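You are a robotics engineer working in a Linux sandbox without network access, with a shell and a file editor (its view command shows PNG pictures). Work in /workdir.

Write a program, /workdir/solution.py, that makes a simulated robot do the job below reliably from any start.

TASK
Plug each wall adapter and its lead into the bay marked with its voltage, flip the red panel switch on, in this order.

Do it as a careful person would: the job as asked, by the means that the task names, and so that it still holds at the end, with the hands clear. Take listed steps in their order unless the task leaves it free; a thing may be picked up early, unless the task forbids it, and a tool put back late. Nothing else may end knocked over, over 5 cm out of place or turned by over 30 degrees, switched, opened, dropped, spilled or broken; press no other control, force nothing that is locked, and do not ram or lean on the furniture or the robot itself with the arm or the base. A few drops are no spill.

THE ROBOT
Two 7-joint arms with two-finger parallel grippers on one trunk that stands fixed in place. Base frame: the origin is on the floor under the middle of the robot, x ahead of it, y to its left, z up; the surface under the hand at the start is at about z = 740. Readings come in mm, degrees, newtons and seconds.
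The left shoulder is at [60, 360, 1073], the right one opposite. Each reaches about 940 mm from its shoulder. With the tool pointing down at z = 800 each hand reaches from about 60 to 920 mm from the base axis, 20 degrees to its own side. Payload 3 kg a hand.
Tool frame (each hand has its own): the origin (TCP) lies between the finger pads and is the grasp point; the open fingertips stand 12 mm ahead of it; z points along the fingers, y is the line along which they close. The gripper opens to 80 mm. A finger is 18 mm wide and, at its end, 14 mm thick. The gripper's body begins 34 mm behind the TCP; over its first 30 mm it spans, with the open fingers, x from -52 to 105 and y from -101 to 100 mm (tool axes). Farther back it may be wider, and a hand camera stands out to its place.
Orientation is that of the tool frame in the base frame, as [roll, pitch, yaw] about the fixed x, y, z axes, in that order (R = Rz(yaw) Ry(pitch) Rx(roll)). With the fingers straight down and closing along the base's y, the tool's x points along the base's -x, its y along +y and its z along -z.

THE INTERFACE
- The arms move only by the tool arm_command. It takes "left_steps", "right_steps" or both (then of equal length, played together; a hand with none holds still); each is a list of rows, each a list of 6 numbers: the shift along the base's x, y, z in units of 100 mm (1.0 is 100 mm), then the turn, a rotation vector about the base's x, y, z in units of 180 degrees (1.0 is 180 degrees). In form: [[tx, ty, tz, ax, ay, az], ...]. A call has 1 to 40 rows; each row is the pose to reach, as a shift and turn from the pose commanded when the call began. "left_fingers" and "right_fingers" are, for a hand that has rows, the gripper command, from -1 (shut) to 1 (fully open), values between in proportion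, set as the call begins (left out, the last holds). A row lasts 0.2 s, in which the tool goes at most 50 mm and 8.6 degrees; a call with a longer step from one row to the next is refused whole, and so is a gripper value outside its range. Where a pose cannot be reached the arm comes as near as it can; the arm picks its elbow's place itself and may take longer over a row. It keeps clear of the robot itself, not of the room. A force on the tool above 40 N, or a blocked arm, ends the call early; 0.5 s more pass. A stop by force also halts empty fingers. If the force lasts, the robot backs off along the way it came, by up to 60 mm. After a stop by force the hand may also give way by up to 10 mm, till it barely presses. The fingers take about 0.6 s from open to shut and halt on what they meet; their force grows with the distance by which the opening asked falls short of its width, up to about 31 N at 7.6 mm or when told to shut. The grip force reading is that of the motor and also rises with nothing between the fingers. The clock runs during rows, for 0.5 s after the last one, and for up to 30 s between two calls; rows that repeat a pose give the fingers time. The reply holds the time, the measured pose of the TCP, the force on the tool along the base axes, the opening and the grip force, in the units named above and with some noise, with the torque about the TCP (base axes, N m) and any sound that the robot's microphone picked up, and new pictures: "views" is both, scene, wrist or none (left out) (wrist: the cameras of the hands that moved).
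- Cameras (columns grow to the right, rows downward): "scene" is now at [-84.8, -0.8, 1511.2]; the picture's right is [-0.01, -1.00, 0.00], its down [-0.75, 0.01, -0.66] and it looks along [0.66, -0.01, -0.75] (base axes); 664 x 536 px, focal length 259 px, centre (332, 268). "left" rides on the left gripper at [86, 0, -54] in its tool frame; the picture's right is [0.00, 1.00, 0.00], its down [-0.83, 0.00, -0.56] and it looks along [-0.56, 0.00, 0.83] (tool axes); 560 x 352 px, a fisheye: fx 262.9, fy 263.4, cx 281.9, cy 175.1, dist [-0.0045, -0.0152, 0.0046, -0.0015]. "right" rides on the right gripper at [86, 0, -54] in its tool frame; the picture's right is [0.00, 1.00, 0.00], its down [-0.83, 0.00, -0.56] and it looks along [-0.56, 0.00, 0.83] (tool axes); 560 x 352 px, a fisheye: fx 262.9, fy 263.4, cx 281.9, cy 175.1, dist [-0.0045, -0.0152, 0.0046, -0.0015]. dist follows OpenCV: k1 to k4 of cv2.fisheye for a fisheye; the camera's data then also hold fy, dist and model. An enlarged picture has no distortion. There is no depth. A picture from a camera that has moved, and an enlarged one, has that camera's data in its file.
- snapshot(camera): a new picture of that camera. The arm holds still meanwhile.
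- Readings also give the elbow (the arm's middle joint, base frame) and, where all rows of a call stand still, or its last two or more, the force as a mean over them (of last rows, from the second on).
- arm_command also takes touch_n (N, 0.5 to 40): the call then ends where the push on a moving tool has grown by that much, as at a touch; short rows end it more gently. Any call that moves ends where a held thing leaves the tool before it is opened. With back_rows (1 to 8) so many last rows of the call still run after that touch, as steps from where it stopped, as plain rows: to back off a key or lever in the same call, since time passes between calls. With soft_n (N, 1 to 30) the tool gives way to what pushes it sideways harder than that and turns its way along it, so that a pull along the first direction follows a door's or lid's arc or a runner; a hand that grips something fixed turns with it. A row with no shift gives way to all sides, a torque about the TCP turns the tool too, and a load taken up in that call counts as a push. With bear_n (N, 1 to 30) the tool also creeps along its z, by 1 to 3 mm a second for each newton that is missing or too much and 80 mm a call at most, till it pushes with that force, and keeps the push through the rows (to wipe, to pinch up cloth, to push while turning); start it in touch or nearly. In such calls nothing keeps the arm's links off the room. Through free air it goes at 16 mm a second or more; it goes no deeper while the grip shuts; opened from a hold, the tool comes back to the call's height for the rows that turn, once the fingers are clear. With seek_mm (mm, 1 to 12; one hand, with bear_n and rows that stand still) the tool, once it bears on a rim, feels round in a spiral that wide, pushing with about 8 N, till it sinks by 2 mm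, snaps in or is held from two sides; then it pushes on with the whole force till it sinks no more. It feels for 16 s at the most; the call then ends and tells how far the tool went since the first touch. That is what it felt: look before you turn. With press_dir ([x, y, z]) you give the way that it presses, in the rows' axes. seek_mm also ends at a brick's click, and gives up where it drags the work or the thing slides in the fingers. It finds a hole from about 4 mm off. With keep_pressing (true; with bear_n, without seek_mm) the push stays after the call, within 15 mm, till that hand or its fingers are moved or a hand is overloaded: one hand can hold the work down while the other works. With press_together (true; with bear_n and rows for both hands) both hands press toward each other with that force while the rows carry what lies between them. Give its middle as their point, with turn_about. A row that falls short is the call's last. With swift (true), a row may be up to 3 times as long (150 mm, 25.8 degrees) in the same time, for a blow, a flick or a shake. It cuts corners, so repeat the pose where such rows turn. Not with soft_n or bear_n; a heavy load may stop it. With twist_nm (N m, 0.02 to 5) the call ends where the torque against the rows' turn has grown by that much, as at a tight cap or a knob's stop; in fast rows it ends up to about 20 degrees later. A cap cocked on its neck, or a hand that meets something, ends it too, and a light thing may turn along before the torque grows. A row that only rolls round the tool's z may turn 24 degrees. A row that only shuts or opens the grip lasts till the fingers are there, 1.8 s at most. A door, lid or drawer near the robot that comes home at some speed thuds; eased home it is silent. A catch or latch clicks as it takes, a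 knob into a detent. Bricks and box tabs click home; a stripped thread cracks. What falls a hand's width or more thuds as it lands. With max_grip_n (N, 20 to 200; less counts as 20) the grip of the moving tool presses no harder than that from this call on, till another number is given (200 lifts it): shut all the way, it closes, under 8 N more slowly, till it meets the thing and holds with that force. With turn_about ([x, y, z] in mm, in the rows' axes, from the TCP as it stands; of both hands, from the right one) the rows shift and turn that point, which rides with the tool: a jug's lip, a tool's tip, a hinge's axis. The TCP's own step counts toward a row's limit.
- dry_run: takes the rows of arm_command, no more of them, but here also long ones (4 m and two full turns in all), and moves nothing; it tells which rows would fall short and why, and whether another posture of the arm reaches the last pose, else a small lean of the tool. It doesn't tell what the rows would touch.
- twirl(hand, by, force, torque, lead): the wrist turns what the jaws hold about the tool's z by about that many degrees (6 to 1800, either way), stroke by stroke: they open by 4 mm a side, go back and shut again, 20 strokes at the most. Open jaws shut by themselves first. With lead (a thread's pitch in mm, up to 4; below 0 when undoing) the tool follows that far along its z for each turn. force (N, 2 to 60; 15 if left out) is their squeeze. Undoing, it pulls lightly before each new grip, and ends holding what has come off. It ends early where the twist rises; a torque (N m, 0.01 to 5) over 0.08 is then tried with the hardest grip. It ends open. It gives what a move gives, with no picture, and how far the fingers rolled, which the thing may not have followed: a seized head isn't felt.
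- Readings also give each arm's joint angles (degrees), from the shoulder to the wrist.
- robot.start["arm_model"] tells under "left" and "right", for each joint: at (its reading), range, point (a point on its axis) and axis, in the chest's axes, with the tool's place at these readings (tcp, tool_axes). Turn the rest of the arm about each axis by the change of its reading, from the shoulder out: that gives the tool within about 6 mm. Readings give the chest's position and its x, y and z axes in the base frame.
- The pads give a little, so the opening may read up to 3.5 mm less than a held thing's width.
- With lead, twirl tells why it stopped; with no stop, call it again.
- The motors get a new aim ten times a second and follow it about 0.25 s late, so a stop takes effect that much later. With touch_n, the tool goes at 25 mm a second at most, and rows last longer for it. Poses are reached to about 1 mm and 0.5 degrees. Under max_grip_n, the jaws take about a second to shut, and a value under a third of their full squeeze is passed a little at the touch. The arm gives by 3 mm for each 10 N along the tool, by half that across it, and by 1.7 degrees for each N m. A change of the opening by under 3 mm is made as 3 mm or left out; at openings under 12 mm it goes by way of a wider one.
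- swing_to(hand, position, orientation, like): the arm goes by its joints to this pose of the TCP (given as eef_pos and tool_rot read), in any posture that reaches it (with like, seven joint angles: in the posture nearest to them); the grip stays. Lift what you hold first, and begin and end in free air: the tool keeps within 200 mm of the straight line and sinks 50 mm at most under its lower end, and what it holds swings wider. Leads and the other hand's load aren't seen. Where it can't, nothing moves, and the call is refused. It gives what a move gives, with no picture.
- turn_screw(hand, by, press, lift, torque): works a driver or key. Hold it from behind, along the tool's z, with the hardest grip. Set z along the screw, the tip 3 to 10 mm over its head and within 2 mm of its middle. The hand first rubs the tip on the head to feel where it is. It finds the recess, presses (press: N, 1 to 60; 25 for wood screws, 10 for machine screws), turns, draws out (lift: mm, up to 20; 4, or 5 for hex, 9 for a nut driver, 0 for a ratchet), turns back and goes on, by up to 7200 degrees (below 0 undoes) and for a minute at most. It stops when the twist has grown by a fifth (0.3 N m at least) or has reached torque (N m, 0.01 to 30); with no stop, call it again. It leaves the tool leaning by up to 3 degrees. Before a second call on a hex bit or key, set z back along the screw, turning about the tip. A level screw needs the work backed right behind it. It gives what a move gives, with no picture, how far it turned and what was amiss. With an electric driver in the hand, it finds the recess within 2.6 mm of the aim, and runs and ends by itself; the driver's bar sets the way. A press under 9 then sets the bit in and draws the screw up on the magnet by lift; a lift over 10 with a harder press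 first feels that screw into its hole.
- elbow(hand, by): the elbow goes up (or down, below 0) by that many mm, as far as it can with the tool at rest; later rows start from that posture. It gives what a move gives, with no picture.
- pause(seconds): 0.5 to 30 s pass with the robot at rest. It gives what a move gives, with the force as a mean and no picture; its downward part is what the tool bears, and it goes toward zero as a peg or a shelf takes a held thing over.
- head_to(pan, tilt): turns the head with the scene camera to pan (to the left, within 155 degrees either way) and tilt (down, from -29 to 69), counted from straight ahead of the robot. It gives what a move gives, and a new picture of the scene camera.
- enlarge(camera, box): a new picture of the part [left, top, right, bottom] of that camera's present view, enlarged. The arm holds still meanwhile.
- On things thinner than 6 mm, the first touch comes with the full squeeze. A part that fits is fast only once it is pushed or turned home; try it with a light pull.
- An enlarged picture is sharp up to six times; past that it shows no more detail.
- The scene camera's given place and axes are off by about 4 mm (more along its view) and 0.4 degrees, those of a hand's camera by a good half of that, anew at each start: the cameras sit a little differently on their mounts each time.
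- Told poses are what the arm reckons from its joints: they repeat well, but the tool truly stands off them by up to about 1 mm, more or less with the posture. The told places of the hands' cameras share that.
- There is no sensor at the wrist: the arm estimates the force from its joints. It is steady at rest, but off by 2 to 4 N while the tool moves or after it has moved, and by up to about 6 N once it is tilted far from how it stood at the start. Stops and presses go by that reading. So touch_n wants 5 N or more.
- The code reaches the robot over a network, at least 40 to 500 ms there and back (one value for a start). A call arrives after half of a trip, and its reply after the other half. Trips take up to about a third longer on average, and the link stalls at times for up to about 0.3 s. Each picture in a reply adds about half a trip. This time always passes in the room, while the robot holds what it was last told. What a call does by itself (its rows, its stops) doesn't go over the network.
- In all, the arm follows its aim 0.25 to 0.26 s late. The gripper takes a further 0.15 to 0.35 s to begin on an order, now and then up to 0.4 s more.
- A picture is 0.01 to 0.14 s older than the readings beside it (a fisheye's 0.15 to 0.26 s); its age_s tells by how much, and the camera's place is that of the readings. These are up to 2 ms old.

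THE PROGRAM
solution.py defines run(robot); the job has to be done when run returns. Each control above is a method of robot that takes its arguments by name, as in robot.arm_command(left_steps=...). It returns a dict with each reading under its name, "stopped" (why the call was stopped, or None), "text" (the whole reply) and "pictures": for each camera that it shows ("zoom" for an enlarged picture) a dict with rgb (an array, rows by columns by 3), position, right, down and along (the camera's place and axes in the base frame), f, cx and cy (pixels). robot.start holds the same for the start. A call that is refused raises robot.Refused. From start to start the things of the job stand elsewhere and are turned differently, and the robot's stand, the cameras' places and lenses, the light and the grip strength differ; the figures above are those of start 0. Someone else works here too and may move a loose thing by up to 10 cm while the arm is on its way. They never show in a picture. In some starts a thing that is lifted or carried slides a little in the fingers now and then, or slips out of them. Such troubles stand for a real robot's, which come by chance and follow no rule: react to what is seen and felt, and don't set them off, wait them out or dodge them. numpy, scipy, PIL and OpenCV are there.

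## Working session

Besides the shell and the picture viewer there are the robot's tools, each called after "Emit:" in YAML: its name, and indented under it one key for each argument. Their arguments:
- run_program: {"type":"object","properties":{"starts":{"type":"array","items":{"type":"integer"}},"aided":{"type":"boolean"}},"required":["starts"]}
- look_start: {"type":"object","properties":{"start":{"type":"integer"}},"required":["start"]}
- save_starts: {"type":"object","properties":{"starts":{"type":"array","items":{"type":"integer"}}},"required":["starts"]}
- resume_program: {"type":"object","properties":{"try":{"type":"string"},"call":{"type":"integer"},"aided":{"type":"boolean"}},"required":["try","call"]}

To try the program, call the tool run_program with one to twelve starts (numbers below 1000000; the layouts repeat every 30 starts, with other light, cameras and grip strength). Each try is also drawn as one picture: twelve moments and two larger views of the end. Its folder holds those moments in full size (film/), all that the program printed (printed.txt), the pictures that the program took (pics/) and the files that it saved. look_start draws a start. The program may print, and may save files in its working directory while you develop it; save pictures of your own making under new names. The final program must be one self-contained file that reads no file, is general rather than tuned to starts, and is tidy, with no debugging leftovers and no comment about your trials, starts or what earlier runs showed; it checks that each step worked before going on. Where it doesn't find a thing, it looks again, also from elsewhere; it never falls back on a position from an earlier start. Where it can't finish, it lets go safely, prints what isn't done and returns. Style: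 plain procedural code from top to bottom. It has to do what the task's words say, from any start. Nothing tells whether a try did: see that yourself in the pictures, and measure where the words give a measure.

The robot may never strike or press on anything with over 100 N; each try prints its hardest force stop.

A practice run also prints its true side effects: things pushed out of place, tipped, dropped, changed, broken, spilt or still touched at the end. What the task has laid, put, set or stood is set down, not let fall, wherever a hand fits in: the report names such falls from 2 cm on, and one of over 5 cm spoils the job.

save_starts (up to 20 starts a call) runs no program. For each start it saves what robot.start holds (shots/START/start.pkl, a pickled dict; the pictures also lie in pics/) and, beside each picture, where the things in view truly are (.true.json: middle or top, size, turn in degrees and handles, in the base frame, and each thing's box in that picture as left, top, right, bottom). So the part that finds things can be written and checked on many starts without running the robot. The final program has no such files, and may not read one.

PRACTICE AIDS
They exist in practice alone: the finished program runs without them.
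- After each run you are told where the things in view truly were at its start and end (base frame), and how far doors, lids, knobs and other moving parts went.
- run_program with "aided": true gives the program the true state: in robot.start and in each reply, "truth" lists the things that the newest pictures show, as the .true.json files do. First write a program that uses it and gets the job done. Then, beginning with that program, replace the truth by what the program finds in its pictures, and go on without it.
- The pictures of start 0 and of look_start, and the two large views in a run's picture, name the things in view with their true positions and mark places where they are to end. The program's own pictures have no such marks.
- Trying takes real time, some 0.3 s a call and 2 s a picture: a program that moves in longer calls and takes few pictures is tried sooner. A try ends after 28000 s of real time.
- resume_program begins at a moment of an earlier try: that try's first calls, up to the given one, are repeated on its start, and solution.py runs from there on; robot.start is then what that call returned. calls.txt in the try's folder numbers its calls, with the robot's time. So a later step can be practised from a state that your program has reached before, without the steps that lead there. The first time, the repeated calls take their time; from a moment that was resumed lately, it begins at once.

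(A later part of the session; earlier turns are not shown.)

```bash
cd /workdir && ls -la . src dev runs && cat mk.sh && wc -l src/*.py && cat src/a_see.py
```

```text
.:
total 88
drwxr-xr-x  8 agent agent  4096 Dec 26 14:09 .
drwxr-xr-x 22 root  root   4096 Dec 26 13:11 ..
drwxr-xr-x  2 agent agent  4096 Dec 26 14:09 dev
-rwxr-xr-x  1 agent agent   205 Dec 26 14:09 mk.sh
drwxr-xr-x  2 agent agent  4096 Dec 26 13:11 pics
drwxr-xr-x 19 agent agent  4096 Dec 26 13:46 runs
drwxr-xr-x 22 agent agent  4096 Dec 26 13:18 shots
-rw-r--r--  1 agent agent 49971 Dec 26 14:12 solution.py
drwxr-xr-x  2 agent agent  4096 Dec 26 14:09 src
drwxr-xr-x  3 agent agent  4096 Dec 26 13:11 start0

dev:
total 418272
drwxr-xr-x 2 agent agent      4096 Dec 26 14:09 .
drwxr-xr-x 8 agent agent      4096 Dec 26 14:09 ..
-rw-r--r-- 1 agent agent      3362 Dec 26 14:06 F.pkl
-rw-r--r-- 1 agent agent 418074553 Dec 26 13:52 avg.pkl
-rw-r--r-- 1 agent agent      1813 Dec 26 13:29 base.py
-rw-r--r-- 1 agent agent      2725 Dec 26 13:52 cal.pkl
-rw-r--r-- 1 agent agent      1332 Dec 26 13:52 calib.py
-rw-r--r-- 1 agent agent      1674 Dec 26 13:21 cam.py
-rw-r--r-- 1 agent agent       448 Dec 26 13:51 data.py
-rw-r--r-- 1 agent agent   3933134 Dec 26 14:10 m.png
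-rw-r--r-- 1 agent agent   1285130 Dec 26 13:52 m1.png
-rw-r--r-- 1 agent agent    425380 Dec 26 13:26 m2.png
-rw-r--r-- 1 agent agent   4444310 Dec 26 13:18 m_scene.png
-rw-r--r-- 1 agent agent      1161 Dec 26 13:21 mont.py
-rw-r--r-- 1 agent agent     46189 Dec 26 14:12 prog.py
-rw-r--r-- 1 agent agent       614 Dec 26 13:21 t1.py
-rw-r--r-- 1 agent agent       582 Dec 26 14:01 t10.py
-rw-r--r-- 1 agent agent       375 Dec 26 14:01 t11.py
-rw-r--r-- 1 agent agent      1188 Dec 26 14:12 t12.py
-rw-r--r-- 1 agent agent      1152 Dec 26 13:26 t2.py
-rw-r--r-- 1 agent agent       970 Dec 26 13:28 t3.py
-rw-r--r-- 1 agent agent       714 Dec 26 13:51 t4.py
-rw-r--r-- 1 agent agent      2257 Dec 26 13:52 t5.py
-rw-r--r-- 1 agent agent      1636 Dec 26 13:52 t6.py
-rw-r--r-- 1 agent agent      2592 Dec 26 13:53 t7.py
-rw-r--r-- 1 agent agent       707 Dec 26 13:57 t8.py
-rw-r--r-- 1 agent agent      2693 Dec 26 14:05 t9.py

runs:
total 76
drwxr-xr-x 19 agent agent 4096 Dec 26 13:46 .
drwxr-xr-x  8 agent agent 4096 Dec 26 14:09 ..
drwxr-xr-x  4 agent agent 4096 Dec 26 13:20 002_start0
drwxr-xr-x  4 agent agent 4096 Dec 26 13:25 003_start0
drwxr-xr-x  4 agent agent 4096 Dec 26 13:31 004_start0
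drwxr-xr-x  4 agent agent 4096 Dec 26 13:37 005_start0
drwxr-xr-x  4 agent agent 4096 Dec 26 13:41 006_start0
drwxr-xr-x  4 agent agent 4096 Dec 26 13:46 007_start1
drwxr-xr-x  4 agent agent 4096 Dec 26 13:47 007_start10
drwxr-xr-x  4 agent agent 4096 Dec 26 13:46 007_start11
drwxr-xr-x  4 agent agent 4096 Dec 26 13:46 007_start12
drwxr-xr-x  4 agent agent 4096 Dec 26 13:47 007_start13
drwxr-xr-x  4 agent agent 4096 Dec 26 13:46 007_start14
drwxr-xr-x  4 agent agent 4096 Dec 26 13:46 007_start17
drwxr-xr-x  4 agent agent 4096 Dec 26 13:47 007_start19
drwxr-xr-x  4 agent agent 4096 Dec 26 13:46 007_start3
drwxr-xr-x  4 agent agent 4096 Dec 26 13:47 007_start5
drwxr-xr-x  4 agent agent 4096 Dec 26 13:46 007_start6
drwxr-xr-x  4 agent agent 4096 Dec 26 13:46 007_start7

src:
total 64
drwxr-xr-x 2 agent agent  4096 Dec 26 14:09 .
drwxr-xr-x 8 agent agent  4096 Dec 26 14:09 ..
-rw-r--r-- 1 agent agent 17668 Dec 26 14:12 a_see.py
-rw-r--r-- 1 agent agent  9414 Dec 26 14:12 b_plan.py
-rw-r--r-- 1 agent agent 19107 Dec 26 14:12 c_act.py
-rw-r--r-- 1 agent agent  3782 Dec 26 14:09 d_dbg.py
#!/bin/sh
cd /workdir/src && cat a_see.py b_plan.py c_act.py > ../dev/prog.py && cat ../dev/prog.py ${1-d_dbg.py} > ../solution.py && python3 -c "import ast;ast.parse(open('/workdir/solution.py').read())"
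  379 src/a_see.py
  190 src/b_plan.py
  429 src/c_act.py
   70 src/d_dbg.py
 1068 total
"""Plug each wall adapter and its lead into the bay of its voltage, then flip the red switch on.

Everything is planned in the panel's frame: x points into its face (0 on the face), y to the
left (0 at the switch), z is the height over the floor. Poses are 4 x 4 matrices, in mm.
A thing's own x points along its pins. A hand's own x points to its camera and its fingers
along -z. Bays are numbered from the switch, and a thing is known by its key:
(kind, number of the bay whose marking it bears).
"""
import itertools
import math

import cv2
import numpy as np
from numpy.linalg import inv, norm
from scipy.optimize import least_squares
from scipy.spatial.transform import Rotation

TABLE = 740.0
HANDS = ("left", "right")

# The panel
BAYS = 94.0 + 112.0 * np.arange(5)
HOLE_Z = TABLE + 40.0
HOLES = np.array([[0.0, bay + y, HOLE_Z] for bay in BAYS for y in (28.5, 9.5, -33.0)])
PIVOT_Z = TABLE + 62.0

# The things, measured from their middles
KEYS = [(kind, bay) for kind in ("adapter", "plug") for bay in range(len(BAYS))]
LYING_Z = {"adapter": TABLE + 14.0, "plug": TABLE + 5.6, "lead": TABLE + 1.6}
TIP = {"adapter": 49.5, "plug": 22.5}
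HOME_X = {"adapter": -30.5, "plug": -13.0}
HOME_Y = {"adapter": 19.0, "plug": -33.0}

# Classes of pixels: 0 to 4 are the colours of the bays' markings
BLACK, MAT = 5, 6


# ---------------------------------------------------------------- geometry

def pose(x=0.0, y=0.0, z=0.0, yaw=0.0, lean=0.0):
    T = np.eye(4)
    T[:3, :3] = Rotation.from_euler("ZY", [yaw, -lean], degrees=True).as_matrix()
    T[:3, 3] = x, y, z
    return T


def nudge(v):
    """The pose of a shift (mm) and a rotation vector (degrees), or many such."""
    v = np.array(v, float)
    T = np.zeros(v.shape[:-1] + (4, 4))
    T[..., :3, :3] = Rotation.from_rotvec(v[..., 3:], degrees=True).as_matrix()
    T[..., :3, 3] = v[..., :3]
    T[..., 3, 3] = 1
    return T


def nudges(ways, *values):
    """Every combination of the values for three of the six ways to move."""
    v = np.zeros((math.prod(map(len, values)), 6))
    v[:, ways] = grid(*values)
    return v


def apply(T, points):
    """The points as placed by a pose, or by each of many poses."""
    shift = T[:3, 3] if T.ndim == 2 else T[:, None, :3, 3]
    return np.asarray(points, float) @ T[..., :3, :3].swapaxes(-1, -2) + shift


def yaw_of(T):
    return math.degrees(math.atan2(-T[0, 1], T[1, 1]))


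def apart(A, B):
    """Distance and angle between two poses."""
    return norm(A[:3, 3] - B[:3, 3]), math.degrees(Rotation.from_matrix(A[:3, :3] @ B[:3, :3].T).magnitude())


def grid(xs, ys, zs):
    return np.stack(np.meshgrid(xs, ys, zs, indexing="ij"), -1).reshape(-1, 3).astype(float)


def home(key):
    kind, bay = key
    return pose(HOME_X[kind], BAYS[bay] + HOME_Y[kind], HOLE_Z)


# ---------------------------------------------------------------- cameras

def camera(picture, frame=np.eye(4), mount=np.zeros(6)):
    """A picture with its camera's pose in the given frame, corrected for the mount's error."""
    T = np.eye(4)
    T[:3] = np.array([picture[name] for name in ("right", "down", "along", "position")], float).T
    return dict(picture, T=inv(frame) @ T @ nudge(mount), rgb=np.asarray(picture["rgb"], np.float32))


def project(cam, points):
    x, y, z = np.moveaxis((points - cam["T"][:3, 3]) @ cam["T"][:3, :3], -1, 0)
    if cam.get("model") == "fisheye":
        r = np.hypot(x, y) + 1e-9
        t = np.minimum(np.arctan2(r, z), 1.5)
        scale = t * np.polyval([*cam["dist"][::-1], 1.0], t * t) / r
    else:
        scale = 1.0 / np.maximum(z, 1e-3)
    return np.stack([cam["cx"] + cam["f"] * x * scale, cam["cy"] + cam.get("fy", cam["f"]) * y * scale], -1)


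def in_view(cam, points):
    pixels = project(cam, points)
    return ((pixels > 2) & (pixels < np.array(cam["rgb"].shape[1::-1]) - 2)).all(-1)


def sample(cam, image, points):
    """The image's values where the points show (0 outside of it)."""
    pixels = np.clip(project(cam, points) - 0.5, -9, 9999).astype(np.float32).reshape(-1, 1, 2)
    parts = [cv2.remap(image, pixels[i:i + 30000], None, cv2.INTER_LINEAR) for i in range(0, len(pixels), 30000)]
    return np.concatenate(parts).reshape(points.shape[:-1] + image.shape[2:])


def median_colour(cams, points):
    return np.median(np.concatenate([sample(c, c["rgb"], points)[in_view(c, points)] for c in cams]), 0) + 10


# ---------------------------------------------------------------- finding the panel

def match_panel(cam, xs, ys, yaws):
    """The score and the pose, among those given, at which the bay plates and their dark frame fit best."""
    bright = grid([0], (BAYS[:, None] + [-46, -15, 46]).ravel(), TABLE + np.array([18, 52, 76]))
    gaps = grid([0], np.r_[BAYS + 56, 36, 22, -25], TABLE + np.array([18, 35, 52, 76, 100]))
    rims = grid([0], (BAYS[:, None] + [-30, 30]).ravel(), TABLE + np.array([7, 120]))
    points = np.r_[bright, gaps, rims]
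    wanted = np.arange(len(points)) < len(bright)
    light = np.log(cam["rgb"].max(2) + 20)
    best = (-1.0, np.eye(4))
    for yaw in yaws:
        poses = nudge(nudges([0, 1, 5], xs, ys, [yaw]))
        values = sample(cam, light, apply(poses, points))
        seen = values > 2.9
        count = seen.sum(1, keepdims=True) + 1e-6
        a = seen * (values - (values * seen).sum(1, keepdims=True) / count)
        b = seen * (wanted - (wanted * seen).sum(1, keepdims=True) / count)
        score = (a * b).sum(1) / np.sqrt(((a * a).sum(1) + 1) * (b * b).sum(1) + 1e-6)
        score *= count[:, 0] > 0.7 * count.max()
        best = max(best, (score.max(), poses[score.argmax()]), key=lambda found: found[0])
    return best


def find_holes(cam):
    """The socket holes that show near their expected places, each with the pixel of its middle."""
    found = []
    steps = np.arange(-40, 41) * 0.25
    patch = grid([0], steps, steps)
    for hole in HOLES:
        sight = hole - cam["T"][:3, 3]
        if not in_view(cam, hole + patch).all() or sight[0] < 0.4 * norm(sight):
            continue
        grey = sample(cam, cam["rgb"], hole + patch).mean(1)
        spots = cv2.GaussianBlur(grey.reshape(81, 81), (0, 0), 5).ravel()
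        middle = patch[np.where(np.abs(patch).max(1) < 5.5, spots, 999).argmin()]
        for _ in range(3):
            near = norm(patch - middle, axis=1) < 4.8
            low, high = np.percentile(grey[near], [5, 85])
            weight = near * np.clip((0.8 * high + 0.2 * low - grey) / (0.6 * (high - low) + 1e-3), 0, 1) + 1e-9
            middle = weight @ patch / weight.sum()
        if low < 0.6 * high and 4.5 < math.sqrt(weight.sum() / math.pi) / 2 < 7.5:
            found.append((hole, project(cam, hole + middle)))
    return found


def calibrate(pictures, frame):
    """Fit the panel's frame and the camera's mount error to the holes. None if too few holes fit."""
    near = np.arange(-24, 25, 1.5)
    cams = [camera(p, frame @ match_panel(camera(p, frame), near, near, [0])[1]) for p in pictures]
    told = [camera(p, frame) for p in pictures]

    def corrected(v):
        return [dict(cam, T=inv(pose(v[0], v[1], 0, v[2])) @ cam["T"] @ nudge(v[3:])) for cam in told]

    def errors(v):
        parts = [v[3:6] / [2, 2, 3.5], v[6:] / 0.25]
        for cam, found in zip(corrected(v), sightings):
            holes, pixels = map(np.array, zip(*found))
            mm_per_pixel = norm(holes - cam["T"][:3, 3], axis=1, keepdims=True) / cam["f"]
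            parts.append(((project(cam, holes) - pixels) * mm_per_pixel / 0.3).ravel())
        return np.concatenate(parts)

    v = np.zeros(9)
    for loss in ("soft_l1", "cauchy"):
        sightings = [find_holes(cam) for cam in cams]
        if min(map(len, sightings)) < 4:
            return None
        v = least_squares(errors, v, loss=loss).x
        cams = corrected(v)
    if np.mean(np.abs(errors(v)[6:]) < 2.5) < 0.85:
        return None
    mat = median_colour(cams, grid(np.arange(-250, -10, 6), np.arange(0, 600, 6), [TABLE]))
    return {"frame": frame @ pose(v[0], v[1], 0, v[2]), "mount": v[3:], "mat": mat}


# ---------------------------------------------------------------- finding the things

def tint(rgb, mat):
    """Colour without brightness, as against the mat's: this takes out a camera's colour cast."""
    ratio = rgb / mat
    return ratio / ratio.mean(-1, keepdims=True)


def read_palette(cams, mat):
    """Tints from full to washed out: of each bay's voltage marking, of neutral (the plates) and of the mat."""
    marks = [grid([0], bay + np.arange(-48, 49, 2), TABLE + np.arange(83, 114, 2)) for bay in BAYS]
    plates = grid([0], (BAYS[:, None] + [-46, -15, 46]).ravel(), TABLE + np.arange(18, 76, 2))
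    neutral = tint(median_colour(cams, plates), mat)
    colours = np.array([tint(median_colour(cams, mark), mat) for mark in marks])
    return np.array([[*(neutral + full * (colours - neutral)), neutral, np.ones(3)]
                     for full in (1.0, 0.75, 0.55, 0.4)], np.float32)


def classify(cam, mat, palette):
    """Give each pixel its brightness over the mat near it, and how far it is of each colour, black or mat."""
    rgb = cv2.GaussianBlur(cam["rgb"], (0, 0), 0.7) + 10
    tints = tint(rgb, mat).astype(np.float32)[..., None, :]
    cost = np.min([((tints - shades) ** 2).sum(-1) for shades in palette], 0) / 0.09 ** 2
    level = np.log((rgb / mat).max(2)).astype(np.float32)
    on_mat = (cost[..., MAT] < 1.0).astype(np.float32)
    usual = np.median(level[on_mat > 0]) if on_mat.any() else 0.0
    wide = (int(0.3 * cam["f"]) | 1,) * 2
    level -= (cv2.blur(on_mat * level, wide) + 0.03 * usual) / (cv2.blur(on_mat, wide) + 0.03)
    colourless = norm(palette[0, :BLACK] - palette[0, BLACK], axis=1) < 0.2
    cost[..., :BLACK] += (np.minimum(level[..., None] - np.where(colourless, 0.6, 0.25), 0) / 0.2) ** 2
    cost[..., BLACK] += (np.maximum(level + 0.05, 0) / 0.15) ** 2
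    cost[..., BLACK] *= np.clip(1.4 + level, 0.1, 1)
    cost[..., MAT] += (np.maximum(np.abs(level) - 0.35, 0) / 0.2) ** 2
    weight = np.exp(-0.5 * (cost - cost.min(-1, keepdims=True))).astype(np.float32)
    classes = np.ascontiguousarray(np.moveaxis(weight / weight.sum(-1, keepdims=True), -1, 0))
    return dict(cam, level=level, classes=classes)


def likeness(cam, key, poses):
    """How much the picture looks like this thing at each of the poses, from 0 to 1."""
    kind, bay = key
    colour, black = cam["classes"][bay], cam["classes"][BLACK]

    def read(image, *parts):
        return sample(cam, image, apply(poses, np.concatenate(parts)))

    def border(out):
        return (grid(np.arange(-28, 23, 6), [-17 - out, 17 + out], [14]),
                grid([24 + out, -32 - out], np.arange(-14, 15, 4), [14]))

    if kind == "adapter":
        label = read(colour, *border(-2), grid([19, 0, -3, -11], [-10, 0, 10], [14])).mean(-1)
        step = read(cam["level"], *border(-1.7)) - read(cam["level"], *border(1.7))
        return label * (0.2 + 0.8 * np.clip(step / 0.5, 0, 1).mean(-1))
    band = read(colour, grid([3.5, 5.5, 7.5], [-3.5, 0, 3.5], [3])).mean(-1)
    body = read(black, grid([-2, -6, -10], [-3, 0, 3], [2]), grid([-14, -17, -20], [0], [1])).mean(-1)
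    flanks = grid(np.arange(-20, 13, 4), [-9, 9], [0])
    return band * body * (1 - 0.6 * read(black, flanks).mean(-1)) * (1 - 0.4 * read(colour, flanks).mean(-1))


def best_place(cam, key, T, ways, reach, turn):
    """The likeliest pose within `reach` mm and `turn` degrees of T, by two shifts and a turn, and its likeness."""
    while True:
        shifts = np.linspace(-reach, reach, 9 if reach < 15 else 15)
        v = nudges(ways, shifts, shifts, np.linspace(-turn, turn, max(3, int(turn / 8)) * 2 + 1))
        poses = T @ nudge(v)
        score = likeness(cam, key, poses)
        best = (score - 1e-3 * norm(v[:, :3], axis=1) - 2e-4 * norm(v[:, 3:], axis=1)).argmax()
        T = poses[best]
        if reach < 3:
            return score[best], T
        reach, turn = reach / 3, min(turn / 2, 10)


def outline(kind, eye):
    """Points on a thing's sharp edges as seen from `eye` (in its own frame), and their outward normals."""
    if kind == "adapter":
        sides = [(grid(np.arange(-30, 23, 2), [s * 16.9], [14]), [0, s, 0]) for s in (-1, 1)]
        ends = [(grid([-4 + s * 28.1], np.arange(-14, 15, 2), [14]), [s, 0, 0]) for s in (-1, 1)]
        parts, roll = sides + ends, np.eye(4)
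    else:
        arc = np.radians(np.arange(-55, 56, 10))
        ring = np.stack([0 * arc, np.sin(arc), np.cos(arc)], 1)
        parts = [(ring * (5.2 if s * eye[0] > 0 else 5.8) + [5.5 + 4 * s, 0, 0], [s, 0, 0]) for s in (-1, 1)]
        for s in (-1, 1):
            parts += [(grid(np.arange(3, 8.1, 0.5), [s * 5.8], [0]), [0, s, 0]),
                      (grid(np.arange(-11, 0), [s * 5.15], [0]), [0, s, 0]),
                      (np.array([[x, s * (4.4 + 0.1 * x), 0] for x in range(-21, -13)]), [0, s, 0])]
        roll = nudge([0, 0, 0, math.degrees(math.atan2(-eye[1], eye[2])), 0, 0])
    points = np.concatenate([p for p, _ in parts])
    normals = np.concatenate([np.tile(n, (len(p), 1)) for p, n in parts])
    return apply(roll, points), apply(roll, normals)


def fit_edges(cam, key, T, leeway):
    """Move T till the thing's edges lie on the picture's; `leeway` is how far each of the six ways may go."""
    kind, bay = key
    free = np.nonzero(leeway)[0]
    v = np.zeros(6)
    for span in (2.0, 1.6, 1.3, 1.3):
        now = T @ nudge(v)
        eye = apply(inv(now), cam["T"][:3, 3])
        points, normals = outline(kind, eye)
        across = apply(now, points[:, None] + normals[:, None] * np.linspace(-span, span, 14)[:, None])
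        profile = sample(cam, cam["rgb"], across)
        outside = profile[:, -2:].mean(1)
        contrast = profile[:, :2].mean(1) - outside
        share = np.einsum("nsc,nc->ns", profile - outside[:, None], contrast) / ((contrast ** 2).sum(1) + 1)[:, None]
        offset = (np.clip(share, 0, 1).mean(1) - 0.5) * 2 * span * 14 / 13
        black, colour = (sample(cam, cam["classes"][c], across[:, [0, -1]]) for c in (BLACK, bay))
        own = np.where(points[:, :1] < 1, black, colour) if kind == "plug" else colour
        good = (own[:, 0] > 0.4) & (norm(contrast, axis=1) > 12) & in_view(cam, across).all(1)
        good &= own[:, 1] < 0.5 if kind == "plug" else contrast.sum(1) > 0
        if good.sum() < 16:
            return None
        points, normals = points[good], normals[good]
        edge = points + normals * offset[good, None]
        along = np.cross(normals, eye - points if kind == "plug" else [0, 0, 1])
        pixels = project(cam, apply(now, edge))
        tangent = project(cam, apply(now, edge + along / norm(along, axis=1, keepdims=True))) - pixels
        normal = tangent[:, ::-1] * [1, -1] / (tangent ** 2).sum(1, keepdims=True)

        def errors(moves):
            v[free] = moves
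            misfit = ((project(cam, apply(T @ nudge(v), points)) - pixels) * normal).sum(1)
            return np.r_[misfit / 0.15, moves / np.array(leeway)[free]]

        v[free] = least_squares(errors, v[free], loss="soft_l1", max_nfev=12).x
    return T @ nudge(v)


def faces_forward(cam, key, T):
    """Tell an adapter's front from its back by the label's small print and its bar code."""
    def mean(image, rows):
        return sample(cam, image, apply(T, grid(rows, np.arange(-10, 11), [14]))).mean()

    grey, colour = np.log(cam["rgb"].mean(2) + 10), cam["classes"][key[1]]
    return mean(grey, [-1.2]) - mean(grey, [-6.8]) + 0.3 * (mean(colour, [8, 12, 16]) - mean(colour, [-16, -20, -24])) > 0


def locate(cam, key, T, reach, turn):
    """The level pose of a thing that is expected near T, or None if it isn't seen there."""
    score, T = best_place(cam, key, T, [0, 1, 5], reach, turn)
    T = fit_edges(cam, key, T, [3, 3, 0, 0, 0, 6]) if score > 0.35 else None
    if T is not None and key[0] == "adapter" and not faces_forward(cam, key, T):
        return T @ pose(-8, yaw=180)
    return T


def search(cam, key, adapters):
    """Look over the whole mat for a lying thing, leaving out the labels of the adapters already found."""
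    kind, bay = key
    xs, ys = np.arange(-400, -5, 2), np.arange(-130, 720, 2)
    spots = grid(xs, ys, [LYING_Z[kind] + (14 if kind == "adapter" else 3)])
    plan = sample(cam, cam["classes"][bay], spots)
    eye = cam["T"][:3, 3]
    for T in adapters:
        on_top = eye + (spots - eye) * (T[2, 3] + 14 - eye[2]) / (spots[:, 2:] - eye[2])
        plan[(np.abs(apply(inv(T), on_top)[:, :2] - [-4, 0]) < [33, 21]).all(1)] = 0
    plan = plan.reshape(len(xs), len(ys))
    size = 6 if kind == "adapter" else 1.5
    blobs = cv2.GaussianBlur(plan, (0, 0), size) - cv2.GaussianBlur(plan, (0, 0), 3 * size)
    peaks = np.flatnonzero((blobs == cv2.dilate(blobs, np.ones((9, 9)))) & (blobs > 0.1))
    best = (0.0, None)
    for i in peaks[np.argsort(-blobs.ravel()[peaks])][:5 if kind == "adapter" else 12]:
        seed = pose(*spots[i, :2], LYING_Z[kind])
        score, T = best_place(cam, key, seed, [0, 1, 5], 12 if kind == "adapter" else 7, 180)
        around = apply(T, grid(*[np.linspace(-1.2, 1.2, 12) * TIP[kind]] * 2, [0]))
        score *= min(1.0, sample(cam, cam["classes"][MAT], around).mean() / 0.35)
        best = max(best, (score, T), key=lambda found: found[0])
    return best


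def in_socket(cam, key):
    """The pose of a thing that sticks in its socket, all the way or not, or None."""
    T = locate(cam, key, home(key) @ pose(-3), 6, 6)
    if T is None:
        return None
    x, y, _ = T[:3, 3] - home(key)[:3, 3]
    return T if HOME_X[key[0]] + TIP[key[0]] > -x > -4 and abs(y) < 3 and abs(yaw_of(T)) < 10 else None
```

```bash
cd /workdir && cat src/b_plan.py
```

```text
def trace_lead(cam, plug):
    """Follow the lead from a lying plug: poses along it that point back to the plug, and how clear each is."""
    step, bends = 5.0, np.radians(np.arange(-12, 13, 3))
    paths = np.array([[[*apply(plug, [-TIP["plug"], 0, 0])[:2], math.radians(yaw_of(plug)), 0.0]]])
    totals = np.zeros(1)
    for _ in range(40):
        paths, bend = np.repeat(paths, len(bends), 0), np.tile(bends, len(paths))
        heading = paths[:, -1, 2] + bend
        c, s = np.cos(heading), np.sin(heading)
        spot = np.stack([paths[:, -1, 0] - step * c, paths[:, -1, 1] - step * s, 0 * c + LYING_Z["lead"]], 1)
        left, middle, right = (sample(cam, cam["level"], spot + off * np.stack([-s, c, 0 * c], 1)) for off in (3.5, 0, -3.5))
        clear = np.clip((np.minimum(left, right) - middle) / 0.5, 0, 1)
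        totals = np.repeat(totals, len(bends)) + clear + 0.3 * (middle < -0.4) - 4 * bend ** 2
        paths = np.concatenate([paths, np.c_[spot[:, :2], heading, clear][:, None]], 1)
        order = np.argsort(-totals)
        _, first = np.unique(np.round(paths[order, -1, :3] * [2, 2, 15]), axis=0, return_index=True)
        keep = order[np.sort(first)[:150]]
        paths, totals = paths[keep], totals[keep]
    return [(pose(x, y, LYING_Z["lead"], math.degrees(heading)), clear) for x, y, heading, clear in paths[0]]


# ---------------------------------------------------------------- planning

# Grips, best first: how far behind the thing's middle the TCP goes, and how far the hand leans
GRIPS = {"adapter": [(back, lean) for lean in (30, 38, 46) for back in (10, 17, 3, 23)],
         "plug": [(back, lean) for lean in (25, 33, 41) for back in (5.5, 3, 8)],
         "lead": [(0, 0), (4, 12), (5, 25)]}
OPENING = {"adapter": 53.0, "plug": 18.0, "lead": 14.0}
WIDTH = {"adapter": 41.8, "plug": 9.7}
TIPS_Z = {"adapter": TABLE + 3.5, "plug": TABLE + 0.3, "lead": TABLE}
LANE_X = -150.0

# What stands fixed, as boxes (x from, x to, y from, y to, top): panel, switch, the things beside the mat
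FIXED = [(0, 250, -40, 610, TABLE + 124), (-38, 0, -7, 7, TABLE + 70),
         (-600, 300, -900, -135, TABLE + 70), (-600, 300, 725, 1500, TABLE + 40)]
# The things as such boxes, in their own frames
SHAPE = {"adapter": [(-35, 30, -19, 19, 14), (-49, 49, -11, 11, 4)], "plug": [(-22, 22, -6, 6, 6)]}


def hand_points(opening):
    """Points on the underside of a hand: fingers, body and camera."""
    def pair(ys):
        return np.r_[opening / 2 + np.array(ys), -opening / 2 - np.array(ys)]

    across = np.arange(-100, 101, 8)
    return np.concatenate([
        grid([-9, 0, 9], pair([0, 7, 14]), [-12, -3, 6]), grid([-10, 0, 10], pair([0, 10, 20]), [14]),
        grid([-10, 0, 10], pair([0, 13, 25]), [21]), grid([-22, -11, 0, 11, 22], across, [34]),
        grid([-27, 27], across, [45]), grid([-32, 32], across, [60, 80, 100]),
        grid([-52, -40], [-18, 0, 18], [47, 65, 83]),
        *(grid([x], [-14, 0, 14], [z]) for x, z in ((97, 49), (85, 55), (74, 61), (104, 60), (111, 70), (50, 78)))])


HAND_POINTS = {kind: hand_points(opening) for kind, opening in OPENING.items()}
BODY_POINTS = {"plug": grid(np.arange(-22, 23, 4), [-6, 6], [-5.5]),
               "adapter": np.r_[grid(np.linspace(-36, 30, 12), np.linspace(-21, 21, 7), [-14]),
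                                grid([-49, -42, 40, 49], [-12, 0, 12], [-4])]}


def gap(points, boxes):
    """The least distance from the points to boxes that reach down to the table."""
    boxes = np.array(boxes, float)[:, None]
    x = np.maximum(boxes[..., 0] - points[:, 0], points[:, 0] - boxes[..., 1])
    y = np.maximum(boxes[..., 2] - points[:, 1], points[:, 1] - boxes[..., 3])
    return norm(np.maximum([x, y, points[:, 2] - boxes[..., 4]], 0), axis=0).min()


def is_lying(T):
    return T[2, 3] < HOLE_Z - 10


def touched(points, things, but, margin):
    """The keys of the lying things that the points come too near to, with "fixed" for all that can't give way."""
    hit = {"fixed"} if gap(points, FIXED) < 3 else set()
    for key, T in things.items():
        if key != but and gap(apply(inv(T), points), SHAPE[key[0]]) < (margin if is_lying(T) else max(margin, 4)):
            hit.add(key if is_lying(T) else "fixed")
    return hit


def grip_of(kind, back, lean):
    """The hand's pose in the frame of the thing that it holds."""
    drop = 12 * math.cos(math.radians(lean)) + 9 * math.sin(math.radians(lean))
    return pose(-back, 0, TIPS_Z[kind] + drop - LYING_Z[kind], 0, lean)


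def possible_grips(key, T, things, margin=0.5):
    """The grips on a thing at T that nothing fixed prevents, each with the lying things that are in its way."""
    for choice in GRIPS[key[0]]:
        grip = grip_of(key[0], *choice)
        hit = touched(apply(T @ grip, HAND_POINTS[key[0]]), things, key, margin)
        if "fixed" not in hit:
            yield grip, hit


def easiest_grip(key, things):
    return min(possible_grips(key, things[key], things), key=lambda option: len(option[1]), default=(None, None))


def must_move_first(key, things):
    """The lying things that have to make way before this one can go into its socket."""
    kind, bay = key
    first = set()
    if is_lying(things[key]):
        for T in (home(key), home(key) @ pose(-TIP[kind] - HOME_X[kind] - 6)):
            first |= touched(apply(T, BODY_POINTS[kind]), things, key, 5)
            first |= touched(apply(T @ grip_of(kind, *GRIPS[kind][0]), HAND_POINTS[kind]), things, key, 0.5)
    if kind == "adapter":
        for other, T in things.items():
            turns = (-45, 0, 45) if other == ("plug", bay) else (-12, 12)
            if other != key and is_lying(T) and abs(T[1, 3] - home(key)[1, 3]) < 135:
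                if not all(any(possible_grips(other, T @ pose(yaw=turn), {key: home(key)}, 8)) for turn in turns):
                    first.add(other)
    return first - {"fixed"}


def first_step(key, world, chain=()):
    """What to take hold of first in order to get this thing moving, and how many steps that takes in all."""
    grip, hit = easiest_grip(key, world["things"])
    failures = world["failures"]
    options = []
    if grip is not None and not hit:
        options.append((1 + failures.get(key, 0), key))
    for other in (hit or set()) - set(chain):
        steps, step = first_step(other, world, chain + (key,))
        options.append((steps + len(hit), step))
    if key[0] == "plug" and is_lying(world["things"][key]):
        options.append((2.5 + failures.get(("lead", key[1]), 0), ("lead", key[1])))
    return min(options, default=(math.inf, key))


def next_job(world):
    """What to take next and whether it goes into its socket (else it makes way), or None if nothing can be done."""
    things = world["things"]
    jobs = []
    for bay in range(len(BAYS)):
        key = next((key for key in (("adapter", bay), ("plug", bay)) if key not in world["plugged"]), None)
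        if key not in things:
            continue
        first = must_move_first(key, things)
        buried = [other for other, T in things.items() if other[1] != bay and other not in first
                  and is_lying(T) and -230 < T[0, 3] and abs(T[1, 3] - BAYS[bay]) < 50]
        for other in first or [key]:
            steps, step = first_step(other, world)
            cost = steps + len(first) + (3 + 0.8 * len(buried)) * (key[0] == "adapter") - 1.5 * (bay == world["bay"])
            if steps < 7:
                jobs.append((cost, bay, step, step == key and not first))
    if not jobs:
        return None
    _, world["bay"], key, goes_in = min(jobs)
    return key, goes_in


def black_share(cams, points):
    """The share of these points of the table that lie under leads or other things."""
    cam = max(cams, key=lambda cam: in_view(cam, points).sum())
    return sample(cam, cam["classes"][BLACK], points).mean()


def footprint(kind, T, xs, ys):
    """Points of the table, to both sides of a thing's axis."""
    return apply(T, grid(xs, np.r_[ys, -np.array(ys)], [TABLE + 2 - LYING_Z[kind]]))


def free_spot(world, key, grip):
    """A place on the mat where the thing is in nobody's way and can be taken again."""
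    kind, bay = key
    others = {other: T for other, T in world["things"].items() if other != key}
    hands = [np.zeros((1, 3))]
    for other, T in others.items():
        its_grip = easiest_grip(other, others)[0] if is_lying(T) else None
        if its_grip is not None:
            hands.append(apply(T @ its_grip, HAND_POINTS[other[0]]))
    hands = np.concatenate(hands)
    spots = grid(LANE_X - np.arange(0, 121, 10), np.arange(-30, 640, 6), [LYING_Z[kind]])
    cost = norm(spots[:, :2] - [LANE_X, world["things"][key][1, 3]], axis=1)
    cost += 50 * (bay != world["bay"]) * (np.abs(spots[:, 1] - BAYS[world["bay"]]) < 60) * (spots[:, 0] > -250)
    options = []
    for i in np.argsort(cost):
        T = pose(*spots[i])
        if (touched(apply(T, BODY_POINTS[kind]), others, key, 15) or gap(apply(inv(T), hands), SHAPE[kind]) < 3
                or touched(apply(T @ grip, HAND_POINTS[kind]), others, key, 3)):
            continue
        under = footprint(kind, T, np.arange(-TIP[kind], TIP[kind], 3), np.arange(1, OPENING[kind] / 2 + 16, 2))
        options.append((cost[i] + 300 * black_share(world["survey"], under), T))
        if len(options) == 60:
            break
    return min(options, key=lambda option: option[0])[1] if options else None
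```

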